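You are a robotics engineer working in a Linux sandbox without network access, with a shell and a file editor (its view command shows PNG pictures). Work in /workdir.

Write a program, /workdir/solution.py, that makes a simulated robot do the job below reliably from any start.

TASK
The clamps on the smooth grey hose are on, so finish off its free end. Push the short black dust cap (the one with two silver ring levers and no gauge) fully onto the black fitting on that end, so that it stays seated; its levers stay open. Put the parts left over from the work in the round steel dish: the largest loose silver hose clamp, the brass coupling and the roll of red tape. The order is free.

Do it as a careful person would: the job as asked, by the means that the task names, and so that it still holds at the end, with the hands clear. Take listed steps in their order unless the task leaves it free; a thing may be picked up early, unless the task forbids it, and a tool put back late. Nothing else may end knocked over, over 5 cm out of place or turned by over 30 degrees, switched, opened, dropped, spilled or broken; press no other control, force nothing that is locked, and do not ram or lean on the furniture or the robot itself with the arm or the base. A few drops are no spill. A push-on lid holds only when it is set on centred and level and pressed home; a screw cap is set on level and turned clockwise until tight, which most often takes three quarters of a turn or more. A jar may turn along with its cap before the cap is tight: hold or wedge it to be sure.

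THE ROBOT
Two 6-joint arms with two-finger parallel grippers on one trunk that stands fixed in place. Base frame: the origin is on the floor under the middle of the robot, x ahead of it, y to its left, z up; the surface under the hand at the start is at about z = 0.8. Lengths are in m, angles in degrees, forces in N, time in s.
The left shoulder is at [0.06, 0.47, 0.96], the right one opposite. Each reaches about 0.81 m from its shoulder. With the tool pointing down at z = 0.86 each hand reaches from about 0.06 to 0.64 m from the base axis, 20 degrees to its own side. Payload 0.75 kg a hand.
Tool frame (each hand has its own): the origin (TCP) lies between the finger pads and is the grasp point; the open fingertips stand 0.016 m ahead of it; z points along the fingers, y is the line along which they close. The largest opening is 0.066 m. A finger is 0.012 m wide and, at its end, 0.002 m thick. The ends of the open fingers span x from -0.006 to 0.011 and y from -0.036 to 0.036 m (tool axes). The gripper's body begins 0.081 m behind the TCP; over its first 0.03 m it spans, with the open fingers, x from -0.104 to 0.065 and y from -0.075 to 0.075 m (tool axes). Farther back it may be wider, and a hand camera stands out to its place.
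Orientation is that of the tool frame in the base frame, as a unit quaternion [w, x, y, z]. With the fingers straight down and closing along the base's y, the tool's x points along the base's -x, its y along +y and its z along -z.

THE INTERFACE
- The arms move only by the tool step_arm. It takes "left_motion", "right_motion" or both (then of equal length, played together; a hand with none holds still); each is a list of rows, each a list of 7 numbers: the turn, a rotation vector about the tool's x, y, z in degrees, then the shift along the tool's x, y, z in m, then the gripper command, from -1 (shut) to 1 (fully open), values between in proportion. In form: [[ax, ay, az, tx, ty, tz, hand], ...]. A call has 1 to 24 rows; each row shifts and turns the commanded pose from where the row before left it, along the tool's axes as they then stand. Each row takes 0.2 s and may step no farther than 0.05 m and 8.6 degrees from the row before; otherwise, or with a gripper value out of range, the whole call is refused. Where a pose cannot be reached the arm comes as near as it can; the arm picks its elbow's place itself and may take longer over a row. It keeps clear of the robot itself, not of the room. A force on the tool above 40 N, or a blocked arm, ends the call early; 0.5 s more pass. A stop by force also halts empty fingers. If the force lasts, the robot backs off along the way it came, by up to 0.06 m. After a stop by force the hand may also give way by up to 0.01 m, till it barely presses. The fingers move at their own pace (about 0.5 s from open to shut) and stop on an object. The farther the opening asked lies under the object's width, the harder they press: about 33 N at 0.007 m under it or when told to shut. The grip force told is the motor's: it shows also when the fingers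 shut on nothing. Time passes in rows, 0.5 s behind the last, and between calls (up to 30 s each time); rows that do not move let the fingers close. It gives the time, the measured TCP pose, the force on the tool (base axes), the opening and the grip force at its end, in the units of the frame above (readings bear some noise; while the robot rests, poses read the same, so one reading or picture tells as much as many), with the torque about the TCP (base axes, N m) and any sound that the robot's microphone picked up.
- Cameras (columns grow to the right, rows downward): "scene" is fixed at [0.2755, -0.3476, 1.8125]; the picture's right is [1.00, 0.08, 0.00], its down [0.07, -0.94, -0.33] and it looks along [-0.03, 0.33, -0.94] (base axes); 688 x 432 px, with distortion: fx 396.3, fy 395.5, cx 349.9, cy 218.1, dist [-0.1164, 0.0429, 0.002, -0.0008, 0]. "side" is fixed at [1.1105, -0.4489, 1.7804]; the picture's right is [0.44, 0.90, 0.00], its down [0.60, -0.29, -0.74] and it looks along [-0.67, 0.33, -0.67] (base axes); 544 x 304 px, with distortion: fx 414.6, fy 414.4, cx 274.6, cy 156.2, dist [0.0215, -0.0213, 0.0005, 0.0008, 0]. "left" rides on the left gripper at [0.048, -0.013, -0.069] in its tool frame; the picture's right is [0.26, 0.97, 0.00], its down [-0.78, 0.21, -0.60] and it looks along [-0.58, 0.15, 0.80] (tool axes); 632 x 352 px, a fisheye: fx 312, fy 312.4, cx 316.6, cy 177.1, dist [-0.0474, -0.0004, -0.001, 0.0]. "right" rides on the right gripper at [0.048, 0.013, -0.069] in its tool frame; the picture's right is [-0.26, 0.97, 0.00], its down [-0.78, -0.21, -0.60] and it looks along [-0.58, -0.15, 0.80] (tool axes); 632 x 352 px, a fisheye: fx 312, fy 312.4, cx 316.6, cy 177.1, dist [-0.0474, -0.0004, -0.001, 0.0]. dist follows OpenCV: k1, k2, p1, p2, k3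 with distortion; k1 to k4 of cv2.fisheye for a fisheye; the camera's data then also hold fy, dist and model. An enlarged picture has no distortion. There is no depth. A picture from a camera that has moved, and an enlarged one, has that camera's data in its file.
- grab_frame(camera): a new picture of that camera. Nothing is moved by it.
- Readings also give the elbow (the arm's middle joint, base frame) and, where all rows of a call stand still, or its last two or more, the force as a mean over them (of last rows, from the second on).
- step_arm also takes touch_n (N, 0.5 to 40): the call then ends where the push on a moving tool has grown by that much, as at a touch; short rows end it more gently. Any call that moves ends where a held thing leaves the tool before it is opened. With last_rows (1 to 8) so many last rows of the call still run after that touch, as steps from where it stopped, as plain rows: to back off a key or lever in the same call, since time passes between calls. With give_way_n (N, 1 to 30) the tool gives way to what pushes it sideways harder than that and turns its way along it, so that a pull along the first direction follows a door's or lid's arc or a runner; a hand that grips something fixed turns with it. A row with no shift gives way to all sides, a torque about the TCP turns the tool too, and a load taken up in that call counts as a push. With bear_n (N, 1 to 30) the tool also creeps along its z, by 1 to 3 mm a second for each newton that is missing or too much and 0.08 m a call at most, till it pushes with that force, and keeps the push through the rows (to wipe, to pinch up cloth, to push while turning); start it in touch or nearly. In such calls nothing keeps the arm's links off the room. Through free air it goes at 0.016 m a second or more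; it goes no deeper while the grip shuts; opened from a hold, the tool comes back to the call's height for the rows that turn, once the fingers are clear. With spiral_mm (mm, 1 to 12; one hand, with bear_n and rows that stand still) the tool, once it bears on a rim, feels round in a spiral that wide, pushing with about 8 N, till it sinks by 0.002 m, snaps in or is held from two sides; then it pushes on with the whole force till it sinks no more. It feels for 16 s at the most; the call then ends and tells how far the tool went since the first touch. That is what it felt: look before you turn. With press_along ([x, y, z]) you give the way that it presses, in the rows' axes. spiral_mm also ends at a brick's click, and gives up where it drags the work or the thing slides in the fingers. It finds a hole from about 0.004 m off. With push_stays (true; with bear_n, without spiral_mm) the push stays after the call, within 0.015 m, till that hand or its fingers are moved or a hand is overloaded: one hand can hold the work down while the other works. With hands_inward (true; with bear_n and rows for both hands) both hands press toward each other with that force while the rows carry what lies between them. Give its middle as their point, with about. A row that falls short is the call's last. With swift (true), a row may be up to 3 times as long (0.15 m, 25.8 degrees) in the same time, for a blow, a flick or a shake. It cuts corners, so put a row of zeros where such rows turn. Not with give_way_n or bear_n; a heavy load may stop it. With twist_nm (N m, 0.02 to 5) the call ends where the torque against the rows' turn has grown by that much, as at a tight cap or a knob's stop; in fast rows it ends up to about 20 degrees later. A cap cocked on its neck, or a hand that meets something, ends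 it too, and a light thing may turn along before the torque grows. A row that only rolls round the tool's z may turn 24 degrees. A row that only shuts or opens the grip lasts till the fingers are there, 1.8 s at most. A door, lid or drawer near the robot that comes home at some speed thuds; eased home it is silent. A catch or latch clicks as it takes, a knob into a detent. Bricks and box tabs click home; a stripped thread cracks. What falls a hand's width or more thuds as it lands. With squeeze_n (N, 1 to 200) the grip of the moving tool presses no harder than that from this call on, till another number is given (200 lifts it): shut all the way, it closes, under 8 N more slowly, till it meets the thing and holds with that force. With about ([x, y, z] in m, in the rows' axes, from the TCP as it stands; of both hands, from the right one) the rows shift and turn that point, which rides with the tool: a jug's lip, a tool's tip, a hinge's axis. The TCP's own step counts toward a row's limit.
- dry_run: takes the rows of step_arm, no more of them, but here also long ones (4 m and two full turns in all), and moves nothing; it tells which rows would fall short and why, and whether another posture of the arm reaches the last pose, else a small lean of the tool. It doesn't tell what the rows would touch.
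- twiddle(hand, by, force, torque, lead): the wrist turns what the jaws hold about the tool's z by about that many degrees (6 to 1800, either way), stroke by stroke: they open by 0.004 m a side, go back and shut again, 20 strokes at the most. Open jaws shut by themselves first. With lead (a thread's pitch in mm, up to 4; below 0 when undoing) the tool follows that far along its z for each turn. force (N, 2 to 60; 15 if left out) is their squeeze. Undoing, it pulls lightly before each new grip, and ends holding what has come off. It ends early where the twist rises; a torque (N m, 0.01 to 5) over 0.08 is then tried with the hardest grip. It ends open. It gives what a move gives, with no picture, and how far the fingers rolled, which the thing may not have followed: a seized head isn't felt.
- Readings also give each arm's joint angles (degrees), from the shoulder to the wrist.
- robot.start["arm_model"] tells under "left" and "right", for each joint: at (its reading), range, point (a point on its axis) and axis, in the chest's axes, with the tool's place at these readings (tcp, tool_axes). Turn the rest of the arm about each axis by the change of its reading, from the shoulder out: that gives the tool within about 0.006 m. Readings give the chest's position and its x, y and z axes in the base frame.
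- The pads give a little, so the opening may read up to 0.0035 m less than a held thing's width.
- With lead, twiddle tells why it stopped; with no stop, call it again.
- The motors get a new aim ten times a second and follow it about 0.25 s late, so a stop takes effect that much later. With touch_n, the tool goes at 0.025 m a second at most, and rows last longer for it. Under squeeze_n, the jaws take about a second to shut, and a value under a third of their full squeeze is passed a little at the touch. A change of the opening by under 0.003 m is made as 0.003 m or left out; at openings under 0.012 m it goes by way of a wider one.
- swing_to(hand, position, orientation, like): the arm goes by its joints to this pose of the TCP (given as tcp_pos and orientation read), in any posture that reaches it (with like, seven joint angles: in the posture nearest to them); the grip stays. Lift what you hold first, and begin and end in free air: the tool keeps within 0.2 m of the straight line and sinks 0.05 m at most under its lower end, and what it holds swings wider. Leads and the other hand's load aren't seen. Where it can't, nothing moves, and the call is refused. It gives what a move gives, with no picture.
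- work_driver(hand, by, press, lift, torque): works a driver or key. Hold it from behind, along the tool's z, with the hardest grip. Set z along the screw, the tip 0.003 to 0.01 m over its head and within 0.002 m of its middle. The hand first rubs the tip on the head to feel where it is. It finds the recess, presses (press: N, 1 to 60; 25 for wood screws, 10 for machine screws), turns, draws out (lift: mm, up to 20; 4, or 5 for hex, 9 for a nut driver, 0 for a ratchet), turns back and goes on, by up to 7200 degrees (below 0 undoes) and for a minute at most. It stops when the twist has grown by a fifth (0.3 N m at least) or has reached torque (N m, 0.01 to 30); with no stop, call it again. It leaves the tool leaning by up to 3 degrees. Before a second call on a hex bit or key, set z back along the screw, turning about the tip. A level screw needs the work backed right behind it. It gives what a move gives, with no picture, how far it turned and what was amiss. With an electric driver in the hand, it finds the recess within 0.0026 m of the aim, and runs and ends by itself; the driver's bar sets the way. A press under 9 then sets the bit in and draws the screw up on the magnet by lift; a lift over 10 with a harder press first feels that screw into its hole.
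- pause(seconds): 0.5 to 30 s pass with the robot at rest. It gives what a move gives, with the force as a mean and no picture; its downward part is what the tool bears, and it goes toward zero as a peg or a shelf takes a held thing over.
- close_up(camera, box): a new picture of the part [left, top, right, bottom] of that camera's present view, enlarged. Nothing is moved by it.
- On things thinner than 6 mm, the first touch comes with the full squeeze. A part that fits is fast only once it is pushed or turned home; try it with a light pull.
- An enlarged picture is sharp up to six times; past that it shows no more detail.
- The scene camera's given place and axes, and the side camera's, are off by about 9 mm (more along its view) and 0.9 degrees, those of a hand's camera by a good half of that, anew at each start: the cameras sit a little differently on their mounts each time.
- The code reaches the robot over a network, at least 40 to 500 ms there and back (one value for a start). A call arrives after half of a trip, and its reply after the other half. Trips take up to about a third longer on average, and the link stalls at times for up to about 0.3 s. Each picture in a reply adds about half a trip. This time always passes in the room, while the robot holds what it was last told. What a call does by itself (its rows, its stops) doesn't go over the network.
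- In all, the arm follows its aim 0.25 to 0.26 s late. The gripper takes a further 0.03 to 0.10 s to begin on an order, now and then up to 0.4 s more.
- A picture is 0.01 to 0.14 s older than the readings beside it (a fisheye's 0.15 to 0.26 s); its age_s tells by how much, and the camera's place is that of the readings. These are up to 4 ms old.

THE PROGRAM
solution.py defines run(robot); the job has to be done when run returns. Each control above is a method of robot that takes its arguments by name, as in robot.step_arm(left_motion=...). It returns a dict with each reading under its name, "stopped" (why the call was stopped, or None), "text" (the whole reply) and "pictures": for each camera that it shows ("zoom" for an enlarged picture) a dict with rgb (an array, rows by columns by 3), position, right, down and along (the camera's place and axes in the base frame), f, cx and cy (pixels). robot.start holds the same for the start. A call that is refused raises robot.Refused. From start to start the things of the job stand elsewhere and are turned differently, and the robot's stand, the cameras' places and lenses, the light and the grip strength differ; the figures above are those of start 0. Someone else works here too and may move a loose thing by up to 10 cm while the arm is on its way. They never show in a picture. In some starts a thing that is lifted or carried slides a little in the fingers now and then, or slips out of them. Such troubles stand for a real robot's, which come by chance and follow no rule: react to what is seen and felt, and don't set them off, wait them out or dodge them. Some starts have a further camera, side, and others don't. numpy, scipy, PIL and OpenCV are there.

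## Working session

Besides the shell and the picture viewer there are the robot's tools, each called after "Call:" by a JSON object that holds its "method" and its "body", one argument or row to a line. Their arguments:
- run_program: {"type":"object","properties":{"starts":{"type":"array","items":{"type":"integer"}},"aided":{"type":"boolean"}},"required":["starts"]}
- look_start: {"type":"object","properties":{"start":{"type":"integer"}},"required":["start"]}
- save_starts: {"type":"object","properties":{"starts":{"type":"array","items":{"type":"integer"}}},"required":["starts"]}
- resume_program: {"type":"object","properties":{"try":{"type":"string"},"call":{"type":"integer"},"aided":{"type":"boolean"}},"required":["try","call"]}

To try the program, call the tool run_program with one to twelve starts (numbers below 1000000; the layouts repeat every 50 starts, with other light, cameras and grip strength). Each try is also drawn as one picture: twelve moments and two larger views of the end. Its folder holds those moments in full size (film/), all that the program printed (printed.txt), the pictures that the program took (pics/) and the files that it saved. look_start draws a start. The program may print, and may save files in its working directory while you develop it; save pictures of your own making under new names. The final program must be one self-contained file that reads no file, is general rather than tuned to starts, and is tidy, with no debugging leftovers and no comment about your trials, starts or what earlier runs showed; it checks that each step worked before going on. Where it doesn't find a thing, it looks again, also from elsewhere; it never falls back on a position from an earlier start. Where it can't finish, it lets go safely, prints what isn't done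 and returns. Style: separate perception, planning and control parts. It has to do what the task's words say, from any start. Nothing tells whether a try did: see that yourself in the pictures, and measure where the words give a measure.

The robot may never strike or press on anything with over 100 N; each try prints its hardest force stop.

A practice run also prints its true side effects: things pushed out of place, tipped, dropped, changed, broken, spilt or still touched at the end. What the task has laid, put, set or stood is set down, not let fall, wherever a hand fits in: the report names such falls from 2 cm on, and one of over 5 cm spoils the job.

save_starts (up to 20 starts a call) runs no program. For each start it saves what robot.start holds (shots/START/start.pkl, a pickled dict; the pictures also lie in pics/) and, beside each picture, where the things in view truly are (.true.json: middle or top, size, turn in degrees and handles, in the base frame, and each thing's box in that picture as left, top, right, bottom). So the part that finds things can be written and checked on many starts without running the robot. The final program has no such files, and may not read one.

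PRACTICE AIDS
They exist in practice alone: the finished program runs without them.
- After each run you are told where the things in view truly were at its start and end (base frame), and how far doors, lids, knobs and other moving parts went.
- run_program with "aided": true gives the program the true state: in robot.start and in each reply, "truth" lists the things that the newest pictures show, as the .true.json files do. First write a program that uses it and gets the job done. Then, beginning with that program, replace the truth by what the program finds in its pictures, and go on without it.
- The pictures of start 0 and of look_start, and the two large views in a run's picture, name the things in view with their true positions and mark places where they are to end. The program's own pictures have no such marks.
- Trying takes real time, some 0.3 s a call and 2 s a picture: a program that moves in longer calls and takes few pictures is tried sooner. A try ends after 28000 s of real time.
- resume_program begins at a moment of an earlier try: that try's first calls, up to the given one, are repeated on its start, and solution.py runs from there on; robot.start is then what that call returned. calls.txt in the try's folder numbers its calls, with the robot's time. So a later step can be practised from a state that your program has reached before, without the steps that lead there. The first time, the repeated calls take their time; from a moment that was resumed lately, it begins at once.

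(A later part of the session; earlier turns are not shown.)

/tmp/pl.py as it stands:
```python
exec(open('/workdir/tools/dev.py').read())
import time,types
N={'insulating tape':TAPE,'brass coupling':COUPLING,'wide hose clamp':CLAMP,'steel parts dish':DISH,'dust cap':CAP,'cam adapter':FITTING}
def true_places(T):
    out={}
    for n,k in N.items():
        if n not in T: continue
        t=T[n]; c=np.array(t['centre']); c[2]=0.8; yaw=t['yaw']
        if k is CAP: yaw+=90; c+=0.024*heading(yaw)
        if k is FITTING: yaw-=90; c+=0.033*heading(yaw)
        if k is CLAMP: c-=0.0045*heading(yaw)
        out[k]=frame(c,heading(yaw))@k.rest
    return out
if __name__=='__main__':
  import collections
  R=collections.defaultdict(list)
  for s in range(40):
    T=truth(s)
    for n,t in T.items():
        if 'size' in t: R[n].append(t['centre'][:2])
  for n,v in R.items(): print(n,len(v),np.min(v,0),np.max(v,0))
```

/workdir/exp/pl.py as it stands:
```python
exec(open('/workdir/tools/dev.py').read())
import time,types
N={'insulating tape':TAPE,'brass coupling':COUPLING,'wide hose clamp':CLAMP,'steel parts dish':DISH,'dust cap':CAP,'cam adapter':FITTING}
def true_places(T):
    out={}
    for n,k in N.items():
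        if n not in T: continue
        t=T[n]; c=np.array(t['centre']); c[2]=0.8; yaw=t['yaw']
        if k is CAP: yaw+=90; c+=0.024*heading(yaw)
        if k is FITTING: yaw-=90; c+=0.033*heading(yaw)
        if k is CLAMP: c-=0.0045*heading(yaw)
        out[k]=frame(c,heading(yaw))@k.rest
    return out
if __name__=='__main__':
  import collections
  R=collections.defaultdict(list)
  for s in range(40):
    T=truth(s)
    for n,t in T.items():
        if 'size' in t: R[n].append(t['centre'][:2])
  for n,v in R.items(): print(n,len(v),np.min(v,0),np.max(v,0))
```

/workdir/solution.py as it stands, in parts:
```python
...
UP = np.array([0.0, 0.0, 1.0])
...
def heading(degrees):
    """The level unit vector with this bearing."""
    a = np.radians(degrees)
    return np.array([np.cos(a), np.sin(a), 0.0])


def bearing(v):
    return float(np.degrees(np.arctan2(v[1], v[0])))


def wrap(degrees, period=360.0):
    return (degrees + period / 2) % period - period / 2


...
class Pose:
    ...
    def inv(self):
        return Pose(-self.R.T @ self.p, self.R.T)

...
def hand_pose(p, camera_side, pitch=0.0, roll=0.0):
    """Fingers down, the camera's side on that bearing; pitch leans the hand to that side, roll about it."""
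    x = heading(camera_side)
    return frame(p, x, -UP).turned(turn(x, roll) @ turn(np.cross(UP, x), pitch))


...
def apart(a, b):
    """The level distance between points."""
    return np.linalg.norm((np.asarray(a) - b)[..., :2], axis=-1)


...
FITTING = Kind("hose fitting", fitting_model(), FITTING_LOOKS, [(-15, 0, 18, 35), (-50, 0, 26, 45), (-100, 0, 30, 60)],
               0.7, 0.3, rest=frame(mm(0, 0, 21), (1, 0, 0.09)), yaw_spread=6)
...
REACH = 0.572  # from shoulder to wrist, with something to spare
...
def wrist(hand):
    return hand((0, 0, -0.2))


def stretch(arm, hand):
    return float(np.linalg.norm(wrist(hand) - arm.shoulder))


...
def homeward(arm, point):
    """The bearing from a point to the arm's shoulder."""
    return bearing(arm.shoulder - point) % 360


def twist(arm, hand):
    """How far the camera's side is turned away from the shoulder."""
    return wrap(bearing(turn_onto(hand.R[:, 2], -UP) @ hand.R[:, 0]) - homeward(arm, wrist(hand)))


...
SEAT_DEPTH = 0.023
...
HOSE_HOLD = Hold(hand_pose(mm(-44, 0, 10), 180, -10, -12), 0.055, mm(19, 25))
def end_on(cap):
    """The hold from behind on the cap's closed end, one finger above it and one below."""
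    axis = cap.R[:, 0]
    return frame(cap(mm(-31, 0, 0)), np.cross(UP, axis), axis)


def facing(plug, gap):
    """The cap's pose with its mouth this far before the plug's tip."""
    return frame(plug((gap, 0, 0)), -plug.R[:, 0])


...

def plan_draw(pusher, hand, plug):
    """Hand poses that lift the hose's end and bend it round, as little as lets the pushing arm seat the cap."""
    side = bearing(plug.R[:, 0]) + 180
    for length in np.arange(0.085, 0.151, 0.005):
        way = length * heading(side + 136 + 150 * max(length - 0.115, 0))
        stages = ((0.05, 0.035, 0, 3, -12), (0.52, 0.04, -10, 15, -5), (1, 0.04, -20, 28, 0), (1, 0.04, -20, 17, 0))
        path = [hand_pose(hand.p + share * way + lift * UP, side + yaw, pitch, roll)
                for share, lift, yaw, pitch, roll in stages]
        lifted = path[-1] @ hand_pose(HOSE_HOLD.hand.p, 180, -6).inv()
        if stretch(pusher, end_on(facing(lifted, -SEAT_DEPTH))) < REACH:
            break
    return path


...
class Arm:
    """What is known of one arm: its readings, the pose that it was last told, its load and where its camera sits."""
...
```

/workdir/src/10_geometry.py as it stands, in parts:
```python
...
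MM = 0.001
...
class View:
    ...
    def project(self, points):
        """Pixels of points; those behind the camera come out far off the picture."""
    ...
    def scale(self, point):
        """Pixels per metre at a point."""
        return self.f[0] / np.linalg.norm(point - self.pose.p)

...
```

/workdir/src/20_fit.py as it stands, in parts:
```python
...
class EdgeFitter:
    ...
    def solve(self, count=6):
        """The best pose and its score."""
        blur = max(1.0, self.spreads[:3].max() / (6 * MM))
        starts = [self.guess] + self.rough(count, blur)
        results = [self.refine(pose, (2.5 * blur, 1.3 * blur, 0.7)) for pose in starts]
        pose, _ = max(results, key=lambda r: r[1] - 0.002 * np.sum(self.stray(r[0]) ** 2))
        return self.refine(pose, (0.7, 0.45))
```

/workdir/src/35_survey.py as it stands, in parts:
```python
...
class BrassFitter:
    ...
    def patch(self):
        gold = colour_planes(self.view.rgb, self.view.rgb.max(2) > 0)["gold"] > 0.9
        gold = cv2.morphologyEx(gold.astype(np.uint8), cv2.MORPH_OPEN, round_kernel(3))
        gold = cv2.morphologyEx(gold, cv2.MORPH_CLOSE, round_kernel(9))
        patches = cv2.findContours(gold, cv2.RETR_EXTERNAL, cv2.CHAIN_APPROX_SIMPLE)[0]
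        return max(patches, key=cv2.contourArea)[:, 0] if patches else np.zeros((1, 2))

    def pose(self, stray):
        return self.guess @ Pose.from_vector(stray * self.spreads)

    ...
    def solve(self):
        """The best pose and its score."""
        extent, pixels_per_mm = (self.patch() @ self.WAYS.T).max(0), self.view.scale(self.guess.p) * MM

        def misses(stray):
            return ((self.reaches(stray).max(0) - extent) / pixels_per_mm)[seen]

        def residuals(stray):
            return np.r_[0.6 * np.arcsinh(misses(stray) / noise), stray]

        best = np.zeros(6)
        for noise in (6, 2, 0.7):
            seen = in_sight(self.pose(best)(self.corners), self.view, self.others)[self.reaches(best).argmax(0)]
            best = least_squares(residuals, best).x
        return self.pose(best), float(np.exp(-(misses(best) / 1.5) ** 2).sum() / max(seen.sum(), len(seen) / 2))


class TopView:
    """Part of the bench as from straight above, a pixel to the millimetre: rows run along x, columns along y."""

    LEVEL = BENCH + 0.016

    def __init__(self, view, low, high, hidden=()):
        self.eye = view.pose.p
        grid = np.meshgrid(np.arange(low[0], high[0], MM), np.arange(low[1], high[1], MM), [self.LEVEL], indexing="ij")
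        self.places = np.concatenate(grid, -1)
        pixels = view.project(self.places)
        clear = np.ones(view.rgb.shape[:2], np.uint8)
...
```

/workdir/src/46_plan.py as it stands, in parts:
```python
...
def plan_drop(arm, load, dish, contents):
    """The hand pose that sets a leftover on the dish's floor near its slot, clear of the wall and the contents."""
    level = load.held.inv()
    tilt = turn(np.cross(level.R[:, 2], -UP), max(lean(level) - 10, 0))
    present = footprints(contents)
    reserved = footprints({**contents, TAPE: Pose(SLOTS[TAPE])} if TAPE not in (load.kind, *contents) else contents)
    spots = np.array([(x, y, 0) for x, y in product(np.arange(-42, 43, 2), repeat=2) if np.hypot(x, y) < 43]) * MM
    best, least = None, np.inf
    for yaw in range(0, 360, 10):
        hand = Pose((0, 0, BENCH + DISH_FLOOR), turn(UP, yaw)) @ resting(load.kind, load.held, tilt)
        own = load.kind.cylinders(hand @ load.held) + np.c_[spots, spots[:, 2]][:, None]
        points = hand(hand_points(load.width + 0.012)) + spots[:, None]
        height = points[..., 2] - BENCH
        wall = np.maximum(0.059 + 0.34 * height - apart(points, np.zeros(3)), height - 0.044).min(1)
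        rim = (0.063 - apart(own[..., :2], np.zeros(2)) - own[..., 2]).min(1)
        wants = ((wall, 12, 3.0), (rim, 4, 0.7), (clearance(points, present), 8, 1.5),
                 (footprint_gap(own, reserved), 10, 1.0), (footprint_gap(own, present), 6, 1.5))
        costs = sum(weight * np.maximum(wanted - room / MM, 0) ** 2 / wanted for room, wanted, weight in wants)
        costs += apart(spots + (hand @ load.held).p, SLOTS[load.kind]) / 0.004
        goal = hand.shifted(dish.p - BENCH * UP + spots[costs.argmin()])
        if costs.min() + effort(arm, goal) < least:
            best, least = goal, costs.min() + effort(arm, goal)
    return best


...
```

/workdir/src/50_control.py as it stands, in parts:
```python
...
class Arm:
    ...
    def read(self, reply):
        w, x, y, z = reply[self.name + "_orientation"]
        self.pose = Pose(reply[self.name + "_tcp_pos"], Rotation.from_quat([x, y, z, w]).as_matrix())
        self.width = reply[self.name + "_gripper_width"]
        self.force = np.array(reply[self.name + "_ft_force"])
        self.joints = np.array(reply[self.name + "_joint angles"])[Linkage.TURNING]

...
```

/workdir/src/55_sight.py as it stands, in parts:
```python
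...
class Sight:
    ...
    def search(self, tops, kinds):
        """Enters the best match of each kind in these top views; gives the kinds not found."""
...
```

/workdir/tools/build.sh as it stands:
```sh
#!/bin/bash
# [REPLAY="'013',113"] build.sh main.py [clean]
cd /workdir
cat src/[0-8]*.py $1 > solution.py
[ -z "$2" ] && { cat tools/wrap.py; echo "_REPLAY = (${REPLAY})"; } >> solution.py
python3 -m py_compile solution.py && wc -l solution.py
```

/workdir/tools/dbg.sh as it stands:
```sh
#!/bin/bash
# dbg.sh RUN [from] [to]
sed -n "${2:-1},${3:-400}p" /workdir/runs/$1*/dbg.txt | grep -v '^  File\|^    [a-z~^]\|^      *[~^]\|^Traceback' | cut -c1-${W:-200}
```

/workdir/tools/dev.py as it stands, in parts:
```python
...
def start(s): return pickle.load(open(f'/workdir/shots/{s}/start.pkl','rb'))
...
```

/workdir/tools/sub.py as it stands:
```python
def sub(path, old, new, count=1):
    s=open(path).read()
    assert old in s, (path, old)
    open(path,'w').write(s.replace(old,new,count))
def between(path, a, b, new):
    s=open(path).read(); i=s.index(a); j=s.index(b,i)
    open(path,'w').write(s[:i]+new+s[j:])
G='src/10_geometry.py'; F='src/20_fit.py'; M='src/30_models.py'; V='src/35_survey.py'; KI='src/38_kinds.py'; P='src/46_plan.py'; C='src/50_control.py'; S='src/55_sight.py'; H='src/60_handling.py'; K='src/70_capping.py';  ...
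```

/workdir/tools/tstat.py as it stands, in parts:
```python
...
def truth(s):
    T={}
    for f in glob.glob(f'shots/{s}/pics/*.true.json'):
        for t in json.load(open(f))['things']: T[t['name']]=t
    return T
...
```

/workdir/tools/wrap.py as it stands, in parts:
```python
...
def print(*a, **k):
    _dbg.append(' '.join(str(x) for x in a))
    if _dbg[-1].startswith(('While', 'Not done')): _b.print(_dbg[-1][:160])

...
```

View /workdir/v/a.png

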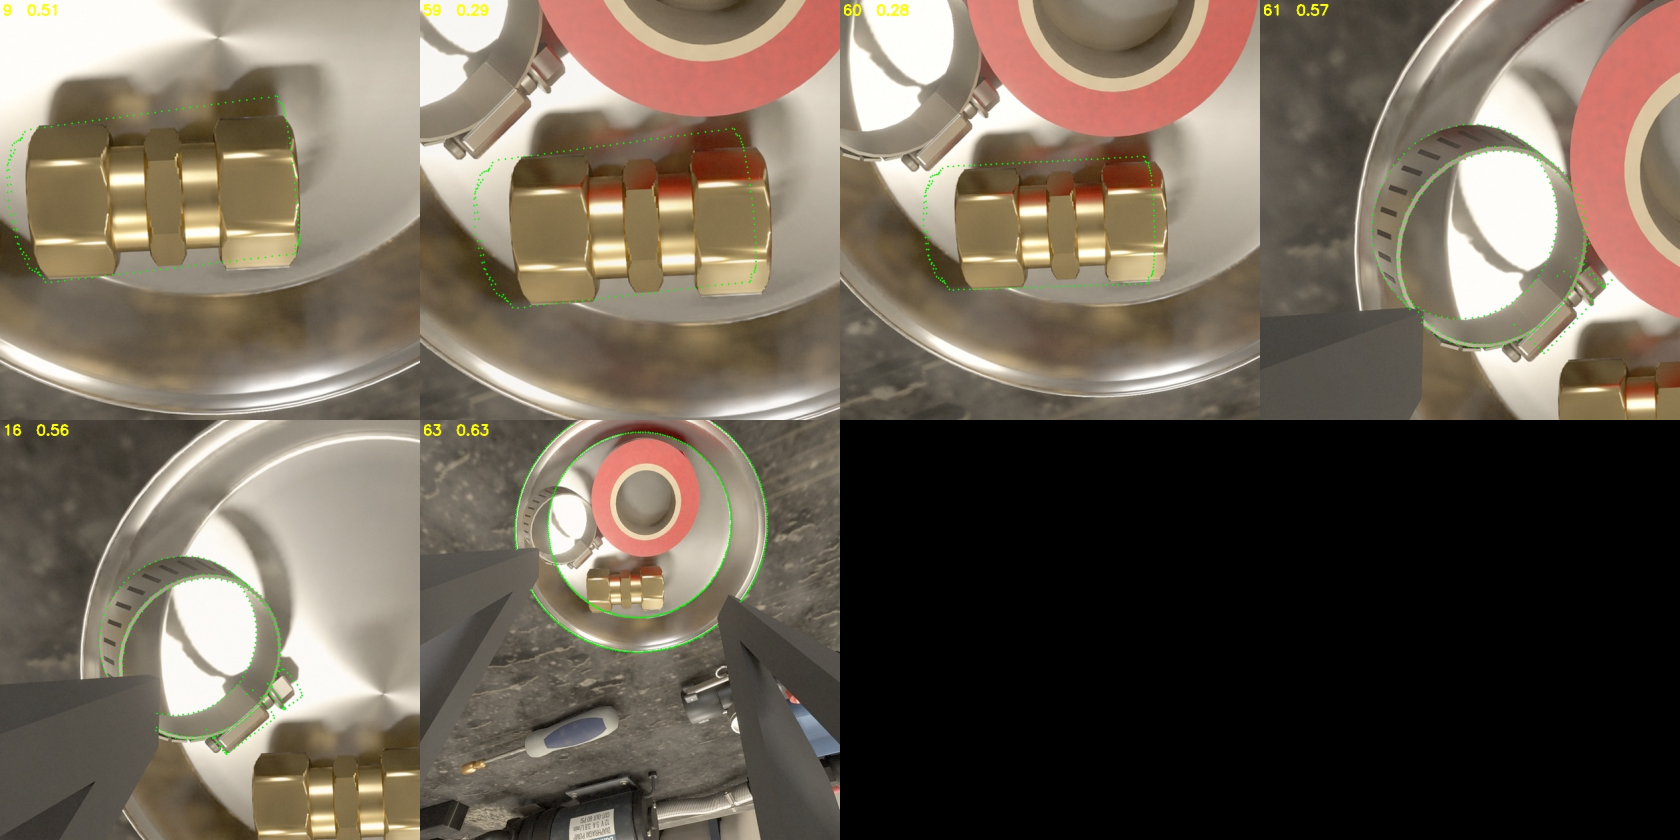

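```bash
cd /workdir; python3 - <<'EOF'
exec(open('tools/sub.py').read())
sub(V, "if patches else np.zeros((1, 2))", "if patches else np.zeros((1, 2), np.int32)")
between(V, '        """The best pose and its score."""\n        extent', "        def misses", '''        """The best pose, and its score by how well the patch's extent and size agree with it."""
        patch, pixels_per_mm = self.patch(), self.view.scale(self.guess.p) * MM
        extent = (patch @ self.WAYS.T).max(0)

''')
between(V, "        return self.pose(best), float(np.exp", "\n\nclass TopView", '''        met = np.exp(-(misses(best) / 1.5) ** 2).sum() / max(seen.sum(), len(seen) / 2)
        hull = cv2.convexHull(np.float32(self.view.project(self.pose(best)(self.corners))))
        return self.pose(best), float(met + min(cv2.contourArea(patch) / cv2.contourArea(hull), 1)) / 2
''')
sub(P, "(rim, 4, 0.7)", "(rim, 7, 2.0)")
EOF
tools/build.sh src/90_main.py clean;  python3 /tmp/mc.py 0 10; W=230 tools/dbg.sh 030_start4 | sed -n '/insert/,/bear/p' | grep -v '  fit'
```

```text
1864 solution.py
0  | coup o66 l8 t-32 c13 >(36 0) w10 g | clam o58 l0 t29 c32 >(-4 -28) w10 g5 | tape relay(r l0) o34 l0 t5 c35 >(-16 24) w11 g5/1 | cap o56 l18 t-57 c99 3s
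1  | coup o66 l0 t29 c12 >(28 -10) w11 g | clam o58 l0 t36 c18 >(-16 -28) w9 g2 | tape relay(r l0) o34 l0 t-1 c25 >(-12 26) w15 g2/2 | cap o56 l20 t-63 c99 2s
2  | coup o66 l0 t-13 c16 >(28 -10) w11 g | clam o58 l0 t-48 c34 >(-24 -30) w10 g1 | tape relay(r l0) o34 l0 t-7 c27 >(-14 26) w13 g4/4 | cap o56 l18 t-60 c99 2s
3  | coup o66 l0 t-22 c23 >(28 -10) w11 g | clam o58 l0 t34 c50 >(-16 -28) w10 g2 | tape o34 l16 t-3 c38 >(-12 26) w15 g2/2 | cap o56 l18 t-57 c99 2s
4  | coup o47 l0 t27 c20 >(32 0) w11 g | clam o58 l0 t2 c14 >(-6 -38) w10 g3 | tape relay(r l16) o34 l0 t9 c32 >(-12 26) w15 g3/3 | cap o56 l18 t-60 c79 2s
5  | coup o66 l0 t44 c37 >(28 -10) w11 g | clam o58 l0 t2 c32 >(-16 -26) w10 g2 | tape relay(r l0) o34 l0 t-3 c27 >(-12 28) w15 g3/2 | cap o56 l18 t-60 c99 3s
6  | coup o66 l0 t49 c21 >(28 -10) w11 g | clam o58 l32 t119 c10 >(-16 -36) w10 g4 | tape o34 l24 t-35 c12 >(-12 26) w13 g2/3 | cap o56 l18 t-60 c99 2s
7  | coup o47 l0 t-2 c13 >(32 2) w11 g | clam o58 l24 t-31 c35 >(-18 -34) w10 g3 | tape relay(r l0) o34 l0 t-7 c38 >(-16 24) w12 g5/4 | cap o56 l18 t-57 c99 2s
8  | coup o66 l0 t-84 c34 >(28 -10) w11 g | clam o58 l32 t-55 c31 >(-22 -34) w11 g2 | tape relay(r l0) o34 l0 t-20 c33 >(-16 22) w12 g4/4 | cap o56 l18 t-56 c99 2s
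9  | coup o66 l8 t-72 c12 >(36 6) w11 g | clam relay(r l0) o58 l0 t-49 c15 >(-8 -32) w9 g6 | tape relay(r l0) o34 l0 t2 c35 >(-20 22) w12 g6/3 | cap o56 l18 t-57 c99 3s
[192] insert 
     [196] measure: mouth [46.7 -0.9 -5.9] axis [-2.7  0.7] L p[ 0.426 -0.108  0.91 ] off[ 0. -2. -0.] w36.2 q[ 57.  42.  78. -32.  -3. -61.] s0.507
   [197] step_arm  ["left hand out of reach, approached as far as the arm can: row 1 (row 1: the arm can't take that pose from this posture; short by 0.004 m and 1.0 degre"]
     [198] measure: mouth [43.8 -0.4 -5.2] axis [-3.2  0.8] L p[ 0.428 -0.111  0.909] off[0. 0. 0.] w36.2 q[ 57.  42.  76. -39.  -3. -54.] s0.510
   [199] step_arm  ["left hand out of reach, approached as far as the arm can: row 1 (row 1: the arm can't take that pose from this posture; short by 0.006 m and 1.0 degre"]
     [200] measure: mouth [42.1  0.3 -5.2] axis [-3.1  0.8] L p[ 0.428 -0.112  0.909] off[0. 0. 0.] w36.2 q[ 57.  42.  76. -45.  -3. -48.] s0.511
   [201] step_arm  ["left hand out of reach, approached as far as the arm can: row 1 (row 1: the arm can't take that pose from this posture; short by 0.007 m and 1.0 degre"]
     [203] measure: mouth [40.4  1.1 -4.7] axis [-3.4  0.9] L p[ 0.429 -0.114  0.908] off[0. 0. 0.] w36.2 q[ 57.  43.  75. -50.  -2. -43.] s0.513
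     [205] measure: mouth [10.3  3.2 -2.2] axis [-2.4  0.5] L p[ 0.44  -0.139  0.896] off[ 1. -1.  2.] w36.2 q[ 58.  49.  66. -82.  -2. -11.] s0.537
     [207] measure: mouth [ 3.9  1.  -1.1] axis [-2.7 -1.8] L p[ 0.446 -0.145  0.898] off[1. 2. 1.] w36.2 q[  57.   51.   62. -153.   -5.   60.] s0.548
     [209] measure: mouth [ 3.3  0.7 -0.1] axis [-2.8 -1.9] L p[ 0.446 -0.146  0.898] off[1. 2. 1.] w36.2 q[  57.   51.   61. -155.   -5.   62.] s0.549
     [211] measure: mouth [-0.9  0.1  0.7] axis [-2.8 -1.8] L p[ 0.448 -0.149  0.897] off[1. 2. 0.] w36.2 q[  57.   52.   59. -158.   -6.   65.] s0.553
     [214] measure: mouth [-4.9  0.   0.1] axis [-2.7 -1.7] L p[ 0.45  -0.152  0.895] off[1. 1. 0.] w36.2 q[  57.   53.   58. -160.   -7.   67.] s0.557
     [216] measure: mouth [-10.4  -0.7  -0.5] axis [-3.1 -1.9] L p[ 0.454 -0.157  0.892] off[0. 1. 0.] w36.2 q[  57.   55.   55. -164.   -8.   71.] s0.563
     [219] measure: mouth [-16.1  -0.8  -1. ] axis [-2.8 -2.3] L p[ 0.456 -0.162  0.89 ] off[-0.  2.  1.] w36.2 q[  57.   57.   52. -166.   -9.   73.] s0.568
     [221] measure: mouth [-18.2  -1.2  -0.9] axis [-2.3 -2.4] L p[ 0.458 -0.165  0.888] off[-0.  1.  0.] w36.2 q[  57.   58.   50. -168.  -10.   75.] s0.572
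     [222] bear: g0 f=8/8 L[-13.  20.   5.] R[ 8. -8. -9.] R p[ 0.482 -0.206  0.87 ] off[-6. 21. 18.] w22.2 q[  26.   36.   76.   17.   72. -101.] s0.513
```

```bash
cd /workdir; cat > /tmp/wb.py <<'EOF'
import glob,re,sys
for run in sorted(glob.glob('runs/02[1-9]*')+glob.glob('runs/03*')):
    try: L=open(run+'/dbg.txt').read().split('\n')
    except: continue
    m=[l for l in L if 'measure:' in l]
    d=[l for l in L if 'draw_hose:' in l]
    if not m: continue
    q=[re.search(r'q\[(.*?)\]',l).group(1).split() for l in m]
    print(run[5:], re.search(r's0.\d+\(.*?\)',d[0]).group(0) if d else '', 'q0',q[0][0],' '.join('%d/%d'%(float(x[3]),float(x[4])) for x in q[:12:2]+q[-1:]), m[-1][-6:], 'OOR' if any('out of reach' in l for l in L) else '')
EOF
python3 /tmp/wb.py; cat src/45_linkage.py; python3 - <<'EOF'
import pickle
s=pickle.load(open('/workdir/shots/0/start.pkl','rb'))
for j in s['arm_model']['left'].items(): print(j)
EOF
```

```text
021_start7 s0.498(0.457 -0.176 0.875 y115 p23) q0 55. -67/-12 -64/-16 -69/-15 -72/-14 -78/-14 -86/-13 -96/-13 s0.574 
022_start1 s0.533(0.467 -0.110 0.873 y115 p26) q0 50. -56/-15 -50/-15 -58/-15 -61/-15 -63/-14 -67/-13 -71/-13 s0.528 
022_start20 s0.546(0.501 -0.149 0.872 y114 p21) q0 49. -66/-16 -83/-17 -84/-16 -89/-16 -93/-16 -101/-16 -54/-8 s0.569 
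022_start23 s0.575(0.517 -0.115 0.876 y115 p27) q0 46. -89/-16 -77/-14 -80/-13 -86/-13 -90/-12 -97/-12 -104/-12 s0.561 
022_start6 s0.509(0.453 -0.162 0.875 y119 p25) q0 57. -21/-5 -44/-8 -47/-7 -47/-7 -49/-7 -57/-6 -107/-5 s0.564 
023_start12 s0.563(0.517 -0.140 0.875 y110 p25) q0 46. -100/-23 -77/-19 -83/-17 -84/-17 -90/-16 -98/-16 -108/-17 s0.583 
023_start20 s0.547(0.498 -0.151 0.870 y114 p20) q0 49. -56/-17 -70/-16 -77/-16 -81/-15 -86/-15 -94/-15 -73/-18 s0.572 
023_start28 s0.505(0.459 -0.170 0.876 y119 p25) q0 57. -20/-5 -43/-10 -49/-9 -53/-9 -61/-8 -74/-7 -93/-7 s0.569 
023_start34 s0.542(0.492 -0.155 0.870 y116 p19) q0 52. -38/-16 -31/-24 -33/-24 -33/-23 -34/-21 -36/-19 -41/-17 s0.563 
024_start10 s0.557(0.506 -0.148 0.872 y119 p26) q0 51. -97/-8 -60/-15 -67/-16 -70/-15 -74/-15 -83/-14 -87/-14 s0.570 
024_start24 s0.496(0.458 -0.178 0.872 y113 p21) q0 54. -50/-14 -28/-14 -32/-13 -36/-13 -40/-11 -47/-10 -51/-9 s0.564 
024_start25 s0.542(0.488 -0.157 0.875 y120 p21) q0 54. -27/-11 -48/-16 -50/-15 -54/-14 -59/-13 -68/-12 -52/-11 s0.567 
024_start34 s0.539(0.492 -0.159 0.868 y116 p19) q0 52. -40/-14 -24/-23 -24/-22 -25/-21 -27/-19 -29/-18 -45/-15 s0.563 OOR
024_start8 s0.563(0.513 -0.138 0.872 y112 p23) q0 46. -73/-22 -68/-21 -72/-21 -74/-20 -76/-20 -81/-19 -87/-19 s0.572 OOR
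024_start9 s0.496(0.453 -0.184 0.878 y118 p25) q0 58. -40/-7 -43/-7 -54/-6 -62/-6 -77/-6 -98/-5 -111/-6 s0.573 
025_start25 s0.542(0.488 -0.157 0.875 y120 p21) q0 54. -27/-11 -48/-16 -50/-15 -54/-14 -59/-13 -68/-12 -71/-10 s0.573 
026_start25 s0.542(0.488 -0.157 0.875 y120 p21) q0 54. -27/-11 -48/-16 -50/-15 -54/-14 -59/-13 -68/-12 -106/-10 s0.572 
027_start34 s0.539(0.492 -0.159 0.868 y116 p19) q0 52. -40/-14 -24/-23 -24/-22 -25/-21 -27/-19 -29/-18 -30/-16 s0.556 OOR
028_start25 s0.542(0.488 -0.157 0.875 y120 p21) q0 54. -27/-11 -48/-16 -50/-15 -54/-14 -59/-13 -68/-12 -34/-17 s0.565 
029_start24 s0.502(0.466 -0.171 0.875 y111 p23) q0 52. -73/-15 -51/-13 -56/-12 -60/-11 -67/-10 -79/-10 -84/-10 s0.568 
029_start34 s0.542(0.498 -0.156 0.872 y115 p22) q0 50. -69/-13 -48/-20 -52/-20 -54/-19 -56/-18 -63/-16 -66/-16 s0.564 OOR
029_start8 s0.564(0.516 -0.140 0.871 y112 p23) q0 46. -86/-20 -85/-26 -87/-25 -90/-24 -92/-24 -98/-24 -175/13 s0.458 OOR
029_start9 s0.499(0.457 -0.181 0.878 y116 p27) q0 56. -105/-7 -110/-10 -115/-10 -119/-10 -127/-12 -135/-13 -139/-14 s0.580 
030_start12 s0.556(0.506 -0.145 0.877 y115 p26) q0 50. -97/-12 -60/-12 -68/-12 -73/-11 -77/-11 -86/-10 -101/-10 s0.570 
030_start25 s0.543(0.487 -0.153 0.872 y119 p19) q0 54. -20/-14 -33/-20 -36/-18 -36/-17 -38/-16 -41/-15 -47/-13 s0.560 
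030_start29 s0.528(0.456 -0.119 0.876 y119 p28) q0 54. -29/-7 -40/-11 -41/-10 -43/-9 -47/-9 -52/-8 -57/-7 s0.527 
030_start33 s0.542(0.492 -0.151 0.872 y116 p20) q0 51. -41/-17 -41/-18 -44/-18 -47/-17 -50/-16 -54/-14 -59/-14 s0.565 
030_start4 s0.513(0.460 -0.165 0.879 y120 p26) q0 57. -32/-3 -45/-3 -82/-2 -155/-5 -160/-7 -166/-9 -168/-10 s0.572 OOR
030_start8 s0.566(0.515 -0.133 0.874 y111 p23) q0 46. -76/-19 -66/-19 -71/-17 -74/-17 -78/-16 -86/-16 -88/-16 s0.567 


# ---------------------------------------------------------------------------
# Planning: how an arm's joints carry its hand
# ---------------------------------------------------------------------------

class Linkage:
    """The six turning joints of an arm; angles in degrees."""

    TURNING = [0, 1, 3, 4, 5, 6]
    STIFFNESS = np.array([2.6, 2.5, 3.0, 1.8, 1.8, 0.26])  # N m a degree

    def __init__(self, model, chest):
        self.rest = np.array(model["at"])[self.TURNING]
        self.limits = np.array(model["range"])[self.TURNING]
        self.points = chest(model["point"])[self.TURNING]
        self.axes = unit(np.array(model["axis"])[self.TURNING]) @ chest.R.T
        self.tool = chest @ Pose(model["tcp"], Rotation.from_matrix(np.transpose(model["tool_axes"])).as_matrix())

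    def forward(self, joints):
        """The tool's pose and its Jacobian."""
        link, axes, points = Pose(), [], []
        for point, axis, angle in zip(self.points, self.axes, joints - self.rest):
            axes.append(link.R @ axis)
            points.append(link(point))
            link = link @ Pose().turned(turn(axis, angle), point)
        tool = link @ self.tool
        return tool, np.column_stack([np.cross(axes, tool.p - points), axes]).T

    def inverse(self, goal, joints):
        for _ in range(20):
            tool, jacobian = self.forward(joints)
            error = np.r_[goal.p - tool.p, Rotation.from_matrix(goal.R @ tool.R.T).as_rotvec()]
            joints = joints + np.degrees(np.linalg.solve(jacobian.T @ jacobian + 1e-6 * np.eye(6), jacobian.T @ error))
        return joints

    def strain(self, joints, pose, aim):
        """How far each joint's aim lies beyond its reading."""
        return self.inverse(self.forward(joints)[0] @ pose.inv() @ aim, joints) - joints

    def strained(self, joints, pose, strain):
        """The aim that strains the joints so."""
        return pose @ self.forward(joints)[0].inv() @ self.forward(joints + strain)[0]

    def strain_for(self, joints, force, lever):
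        """The strain that bears a force at a point which lies by the lever from the TCP."""
        return self.forward(joints)[1].T @ np.r_[force, np.cross(lever, force)] / self.STIFFNESS
('at', [53.59, 25.17, 0.0, 60.86, -0.01, 94.73, 53.54])
('range', [[-175.0, 175.0], [-104.0, 70.0], [0.0, 0.0], [2.0, 178.0], [-175.0, 175.0], [-105.0, 126.0], [-175.0, 175.0]])
('point', [[0.06, 0.47, -0.0481], [0.06, 0.47, 0.0], [0.06, 0.47, 0.0], [0.1677, 0.3239, 0.2462], [0.2862, 0.1634, 0.26], [0.3454, 0.0831, 0.2669], [0.3446, 0.0842, 0.1622]])
('axis', [[0.0, 0.0, -1.0], [0.8047, 0.5936, 0.0], [0.0, 0.0, 0.0], [0.8047, 0.5936, 0.0], [-0.5922, 0.8028, -0.0691], [0.8047, 0.5936, 0.0002], [0.0078, -0.0108, 0.9999]])
('slides', [False, False, False, False, False, False, False])
('tcp', [0.3439, 0.0853, 0.0672])
('tool_axes', [[-1.0, -0.0001, 0.007], [0.0, 0.9999, 0.0109], [-0.007, 0.0108, -0.9999]])
```

```bash
cd /workdir; python3 - <<'EOF'
exec(open('tools/sub.py').read())
s=open(P).read(); i=s.index('def plan_draw')
open(P,'w').write(s[:i]+'''def side_bend(arm, hand):
    """How far a hand that points outward is turned clockwise from its arm's plane."""
    return wrap(homeward(arm, wrist(hand)) - bearing(-hand.R[:, 2]))


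def plan_draw(pusher, hand, plug):
    """Hand poses that lift the hose's end and bend it round, as little as lets the pushing arm seat the cap.
    That arm's wrist is to stay bent, as it can't be steered where it is straight."""
    side = bearing(plug.R[:, 0]) + 180
    for length, turned in product(np.arange(0.085, 0.151, 0.005), range(20, 31, 2)):
        way = length * heading(side + 136 + 150 * max(length - 0.115, 0))
        stages = ((0.05, 0.035, 0, 3, -12), (0.52, 0.04, turned / 2, 15, -5), (1, 0.04, turned, 28, 0),
                  (1, 0.04, turned, 17, 0))
        path = [hand_pose(hand.p + share * way + lift * UP, side - yaw, pitch, roll)
                for share, lift, yaw, pitch, roll in stages]
        seated = end_on(facing(path[-1] @ hand_pose(HOSE_HOLD.hand.p, 180, -6).inv(), -SEAT_DEPTH))
        if stretch(pusher, seated) < REACH and side_bend(pusher, seated) > 17:
            break
    return path
''')
EOF
tools/build.sh src/90_main.py clean; cat > /tmp/pd.py <<'EOF'
exec(open('/tmp/pl.py').read().split("if __name__")[0])
seen=set()
for s in range(40):
    st=start(s); L,R=Arm('left',st),Arm('right',st); P=true_places(truth(s))
    key=tuple(np.round(P[FITTING].p[:2]/0.05))
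    if key in seen: continue
    seen.add(key)
    H=P[FITTING]@HOSE_HOLD.hand; path=plan_draw(L,H,P[FITTING])
    lifted=path[-1]@hand_pose(HOSE_HOLD.hand.p,180,-6).inv(); seated=end_on(facing(lifted,-SEAT_DEPTH))
    print(s,np.round(P[FITTING].p,3),'len %.3f'%apart(path[-1].p,H.p),'yaw %.0f'%bearing(lifted.R[:,0]),np.round(lifted.p,3),'bend %.0f stretch L %.3f R %.3f'%(side_bend(L,seated),stretch(L,seated),stretch(R,path[-1])), 'twistR %.0f'%twist(R,path[-1]))
EOF
python3 /tmp/pd.py; sed -i 's/seated) > 17/seated) > 0/' solution.py; python3 /tmp/pd.py
```

```text
1871 solution.py
0 [ 0.453 -0.309  0.821] len 0.130 yaw 108 [ 0.459 -0.167  0.875] bend 19 stretch L 0.568 R 0.487 twistR 83
1 [ 0.453 -0.209  0.821] len 0.085 yaw 112 [ 0.464 -0.113  0.875] bend 17 stretch L 0.524 R 0.523 twistR 81
2 [ 0.453 -0.259  0.821] len 0.085 yaw 108 [ 0.467 -0.162  0.875] bend 20 stretch L 0.569 R 0.497 twistR 82
8 [ 0.503 -0.259  0.821] len 0.115 yaw 114 [ 0.511 -0.134  0.875] bend 17 stretch L 0.568 R 0.558 twistR 88
20 [ 0.503 -0.308  0.821] len 0.150 yaw 108 [ 0.499 -0.148  0.875] bend 23 stretch L 0.578 R 0.530 twistR 82
23 [ 0.503 -0.209  0.821] len 0.085 yaw 114 [ 0.513 -0.113  0.875] bend 19 stretch L 0.554 R 0.568 twistR 86
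0 [ 0.453 -0.309  0.821] len 0.130 yaw 108 [ 0.459 -0.167  0.875] bend 19 stretch L 0.568 R 0.487 twistR 83
1 [ 0.453 -0.209  0.821] len 0.085 yaw 112 [ 0.464 -0.113  0.875] bend 17 stretch L 0.524 R 0.523 twistR 81
2 [ 0.453 -0.259  0.821] len 0.085 yaw 108 [ 0.467 -0.162  0.875] bend 20 stretch L 0.569 R 0.497 twistR 82
8 [ 0.503 -0.259  0.821] len 0.115 yaw 114 [ 0.511 -0.134  0.875] bend 17 stretch L 0.568 R 0.558 twistR 88
20 [ 0.503 -0.308  0.821] len 0.150 yaw 108 [ 0.499 -0.148  0.875] bend 23 stretch L 0.578 R 0.530 twistR 82
23 [ 0.503 -0.209  0.821] len 0.085 yaw 114 [ 0.513 -0.113  0.875] bend 19 stretch L 0.554 R 0.568 twistR 86
```

```bash
cd /workdir; python3 - <<'EOF'
exec(open('tools/sub.py').read())
s=open(P).read(); i=s.index('def plan_draw')
open(P,'w').write(s[:i]+'''def plan_draw(pusher, hand, plug):
    """Hand poses that lift the hose's end and bend it round, as little as lets the pushing arm seat the cap.
    That arm's wrist is to stay bent, as it can't be steered where it is straight."""
    side = bearing(plug.R[:, 0]) + 180
    for length in np.arange(0.085, 0.151, 0.005):
        way = length * heading(side + 136 + 150 * max(length - 0.115, 0))
        for yaw in range(20, 31):
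            stages = ((0.05, 0.035, 3, -12), (0.52, 0.04, 15, -5), (1, 0.04, 28, 0), (1, 0.04, 17, 0))
            path = [hand_pose(hand.p + share * way + lift * UP, side - share * yaw, pitch, roll)
                    for share, lift, pitch, roll in stages]
            seated = end_on(facing(path[-1] @ hand_pose(HOSE_HOLD.hand.p, 180, -6).inv(), -SEAT_DEPTH))
            if side_bend(pusher, seated) > 17:
                break
        if stretch(pusher, seated) < REACH:
            break
    return path
''')
EOF
tools/build.sh src/90_main.py; python3 /tmp/pd.py; W=210 tools/dbg.sh 030_start25 | sed -n '/insert/,$p' | grep -v '  fit' | grep -v measure | head -30;  W=210 tools/dbg.sh 030_start4 | grep -A1 'bear:' | cut -c1-200
```

```text
1994 solution.py
0 [ 0.453 -0.309  0.821] len 0.125 yaw 109 [ 0.46  -0.172  0.875] bend 17 stretch L 0.572 R 0.488 twistR 84
1 [ 0.453 -0.209  0.821] len 0.085 yaw 112 [ 0.464 -0.113  0.875] bend 17 stretch L 0.524 R 0.523 twistR 81
2 [ 0.453 -0.259  0.821] len 0.085 yaw 109 [ 0.466 -0.162  0.875] bend 18 stretch L 0.567 R 0.498 twistR 83
8 [ 0.503 -0.259  0.821] len 0.115 yaw 114 [ 0.511 -0.134  0.875] bend 17 stretch L 0.568 R 0.558 twistR 88
20 [ 0.503 -0.308  0.821] len 0.150 yaw 112 [ 0.496 -0.149  0.875] bend 18 stretch L 0.572 R 0.534 twistR 87
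23 [ 0.503 -0.209  0.821] len 0.085 yaw 115 [ 0.512 -0.114  0.875] bend 17 stretch L 0.553 R 0.569 twistR 87
[208] insert 
     [241] bear: g0 f=8/8 L[ 3. -2. -2.] R[ -7. -23. -10.] R p[ 0.509 -0.19   0.869] off[-17.  34.  18.] w22.3 q[  26.   42.   64.   17.   77. -100.] s0.544
     [242] bear: g[-1.8 -1.   0. ] f=14/14 L[ 4.  0. -0.] R[ 16. -19.  -8.] R p[ 0.509 -0.189  0.869] off[-28.  48.  21.] w22.3 q[  26.   42.   64.   17.   77. -100.] s0.544
     [243] bear: g[-1.3 -0.7  0. ] f=19/19 L[0. 8. 3.] R[ 24. -20.  -7.] R p[ 0.509 -0.19   0.869] off[-34.  58.  23.] w22.3 q[  26.   42.   63.   17.   77. -100.] s0.544
[243] rock 
     [248] bear: g[-2.  -1.1  0. ] f=23/22 L[2. 6. 2.] R[  6. -33. -11.] R p[ 0.509 -0.19   0.869] off[-38.  64.  25.] w22.3 q[ 26.  42.  63.  17.  78. -99.] s0.544
[248] rock 
     [253] bear: g[-2.7 -1.5  0. ] f=26/22 L[-3. 15.  6.] R[ 13. -30. -12.] R p[ 0.509 -0.191  0.871] off[-39.  63.  25.] w22.3 q[ 26.  42.  63.  17.  78. -99.] s0.545
[253] rock 
     [258] bear: g[-3.7 -2.   0. ] f=29/22 L[-2. 13.  7.] R[  3. -35. -14.] R p[ 0.506 -0.193  0.873] off[-37.  64.  24.] w22.1 q[ 25.  42.  63.  17.  79. -99.] s0.545
[258] rock 
   [262] step_arm  ['heard: snap']
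     [263] bear: g0 f=0/0 L[  8. -12.  -6.] R[ -2. -14.  -7.] R p[ 0.507 -0.195  0.874] off[-10.  24.  16.] w22.1 q[  25.   42.   63.   17.   80. -100.] s0.546
     [264] let_go: L p[ 0.482 -0.155  0.881] off[-1. -3. 12.] w66.1 q[ 54.  60.  54. -46. -13. -48.] s0.564
[264] part_hands 
[267] lay_hose_back 
     [276] let_go: R p[ 0.538 -0.33   0.834] off[3. 1. 6.] w44.3 q[  20.   40.   75.  -11.   70. -117.] s0.516
     [288] look_in_dish: coupling(0.034 -0.004 0.818 y67 p-5) clamp(-0.011 -0.027 0.822 y-97 p2) tape(-0.012 0.021 0.821 y-9 p1)
     [222] bear: g0 f=8/8 L[-13.  20.   5.] R[ 8. -8. -9.] R p[ 0.482 -0.206  0.87 ] off[-6. 21. 18.] w22.2 q[  26.   36.   76.   17.   72. -101.] s0.513
   [223] step_arm stopped in row 5 (left hand): the force on the tool passed its limit at 40 N (the readings []
     [223] bear: g[0.3 0.2 0. ] f=14/14 L[ 8. -9. -0.] R[ 2.  0. -0.] R p[ 0.482 -0.21   0.868] off[0. 0. 0.] w22.2 q[  26.   36.   76.   16.   72. -100.] s0.512
   [224] step_arm  ['heard: snap']
     [224] bear: g[0.5 0.3 0. ] f=19/15 L[-5.  8.  5.] R[ 11. -10. -12.] R p[ 0.477 -0.203  0.868] off[-8. 25. 21.] w22.5 q[  26.   36.   76.   16.   72. -101.] s0.512
     [225] bear: g0 f=0/0 L[ 5. -8. -5.] R[ 3. -2. -6.] R p[ 0.477 -0.203  0.868] off[ 0.  7. 13.] w22.5 q[  27.   36.   76.   16.   72. -101.] s0.512
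     [226] let_go: L p[ 0.456 -0.168  0.884] off[-0. -1. 11.] w66.0 q[  57.   59.   48. -165.  -11.   73.] s0.574
```

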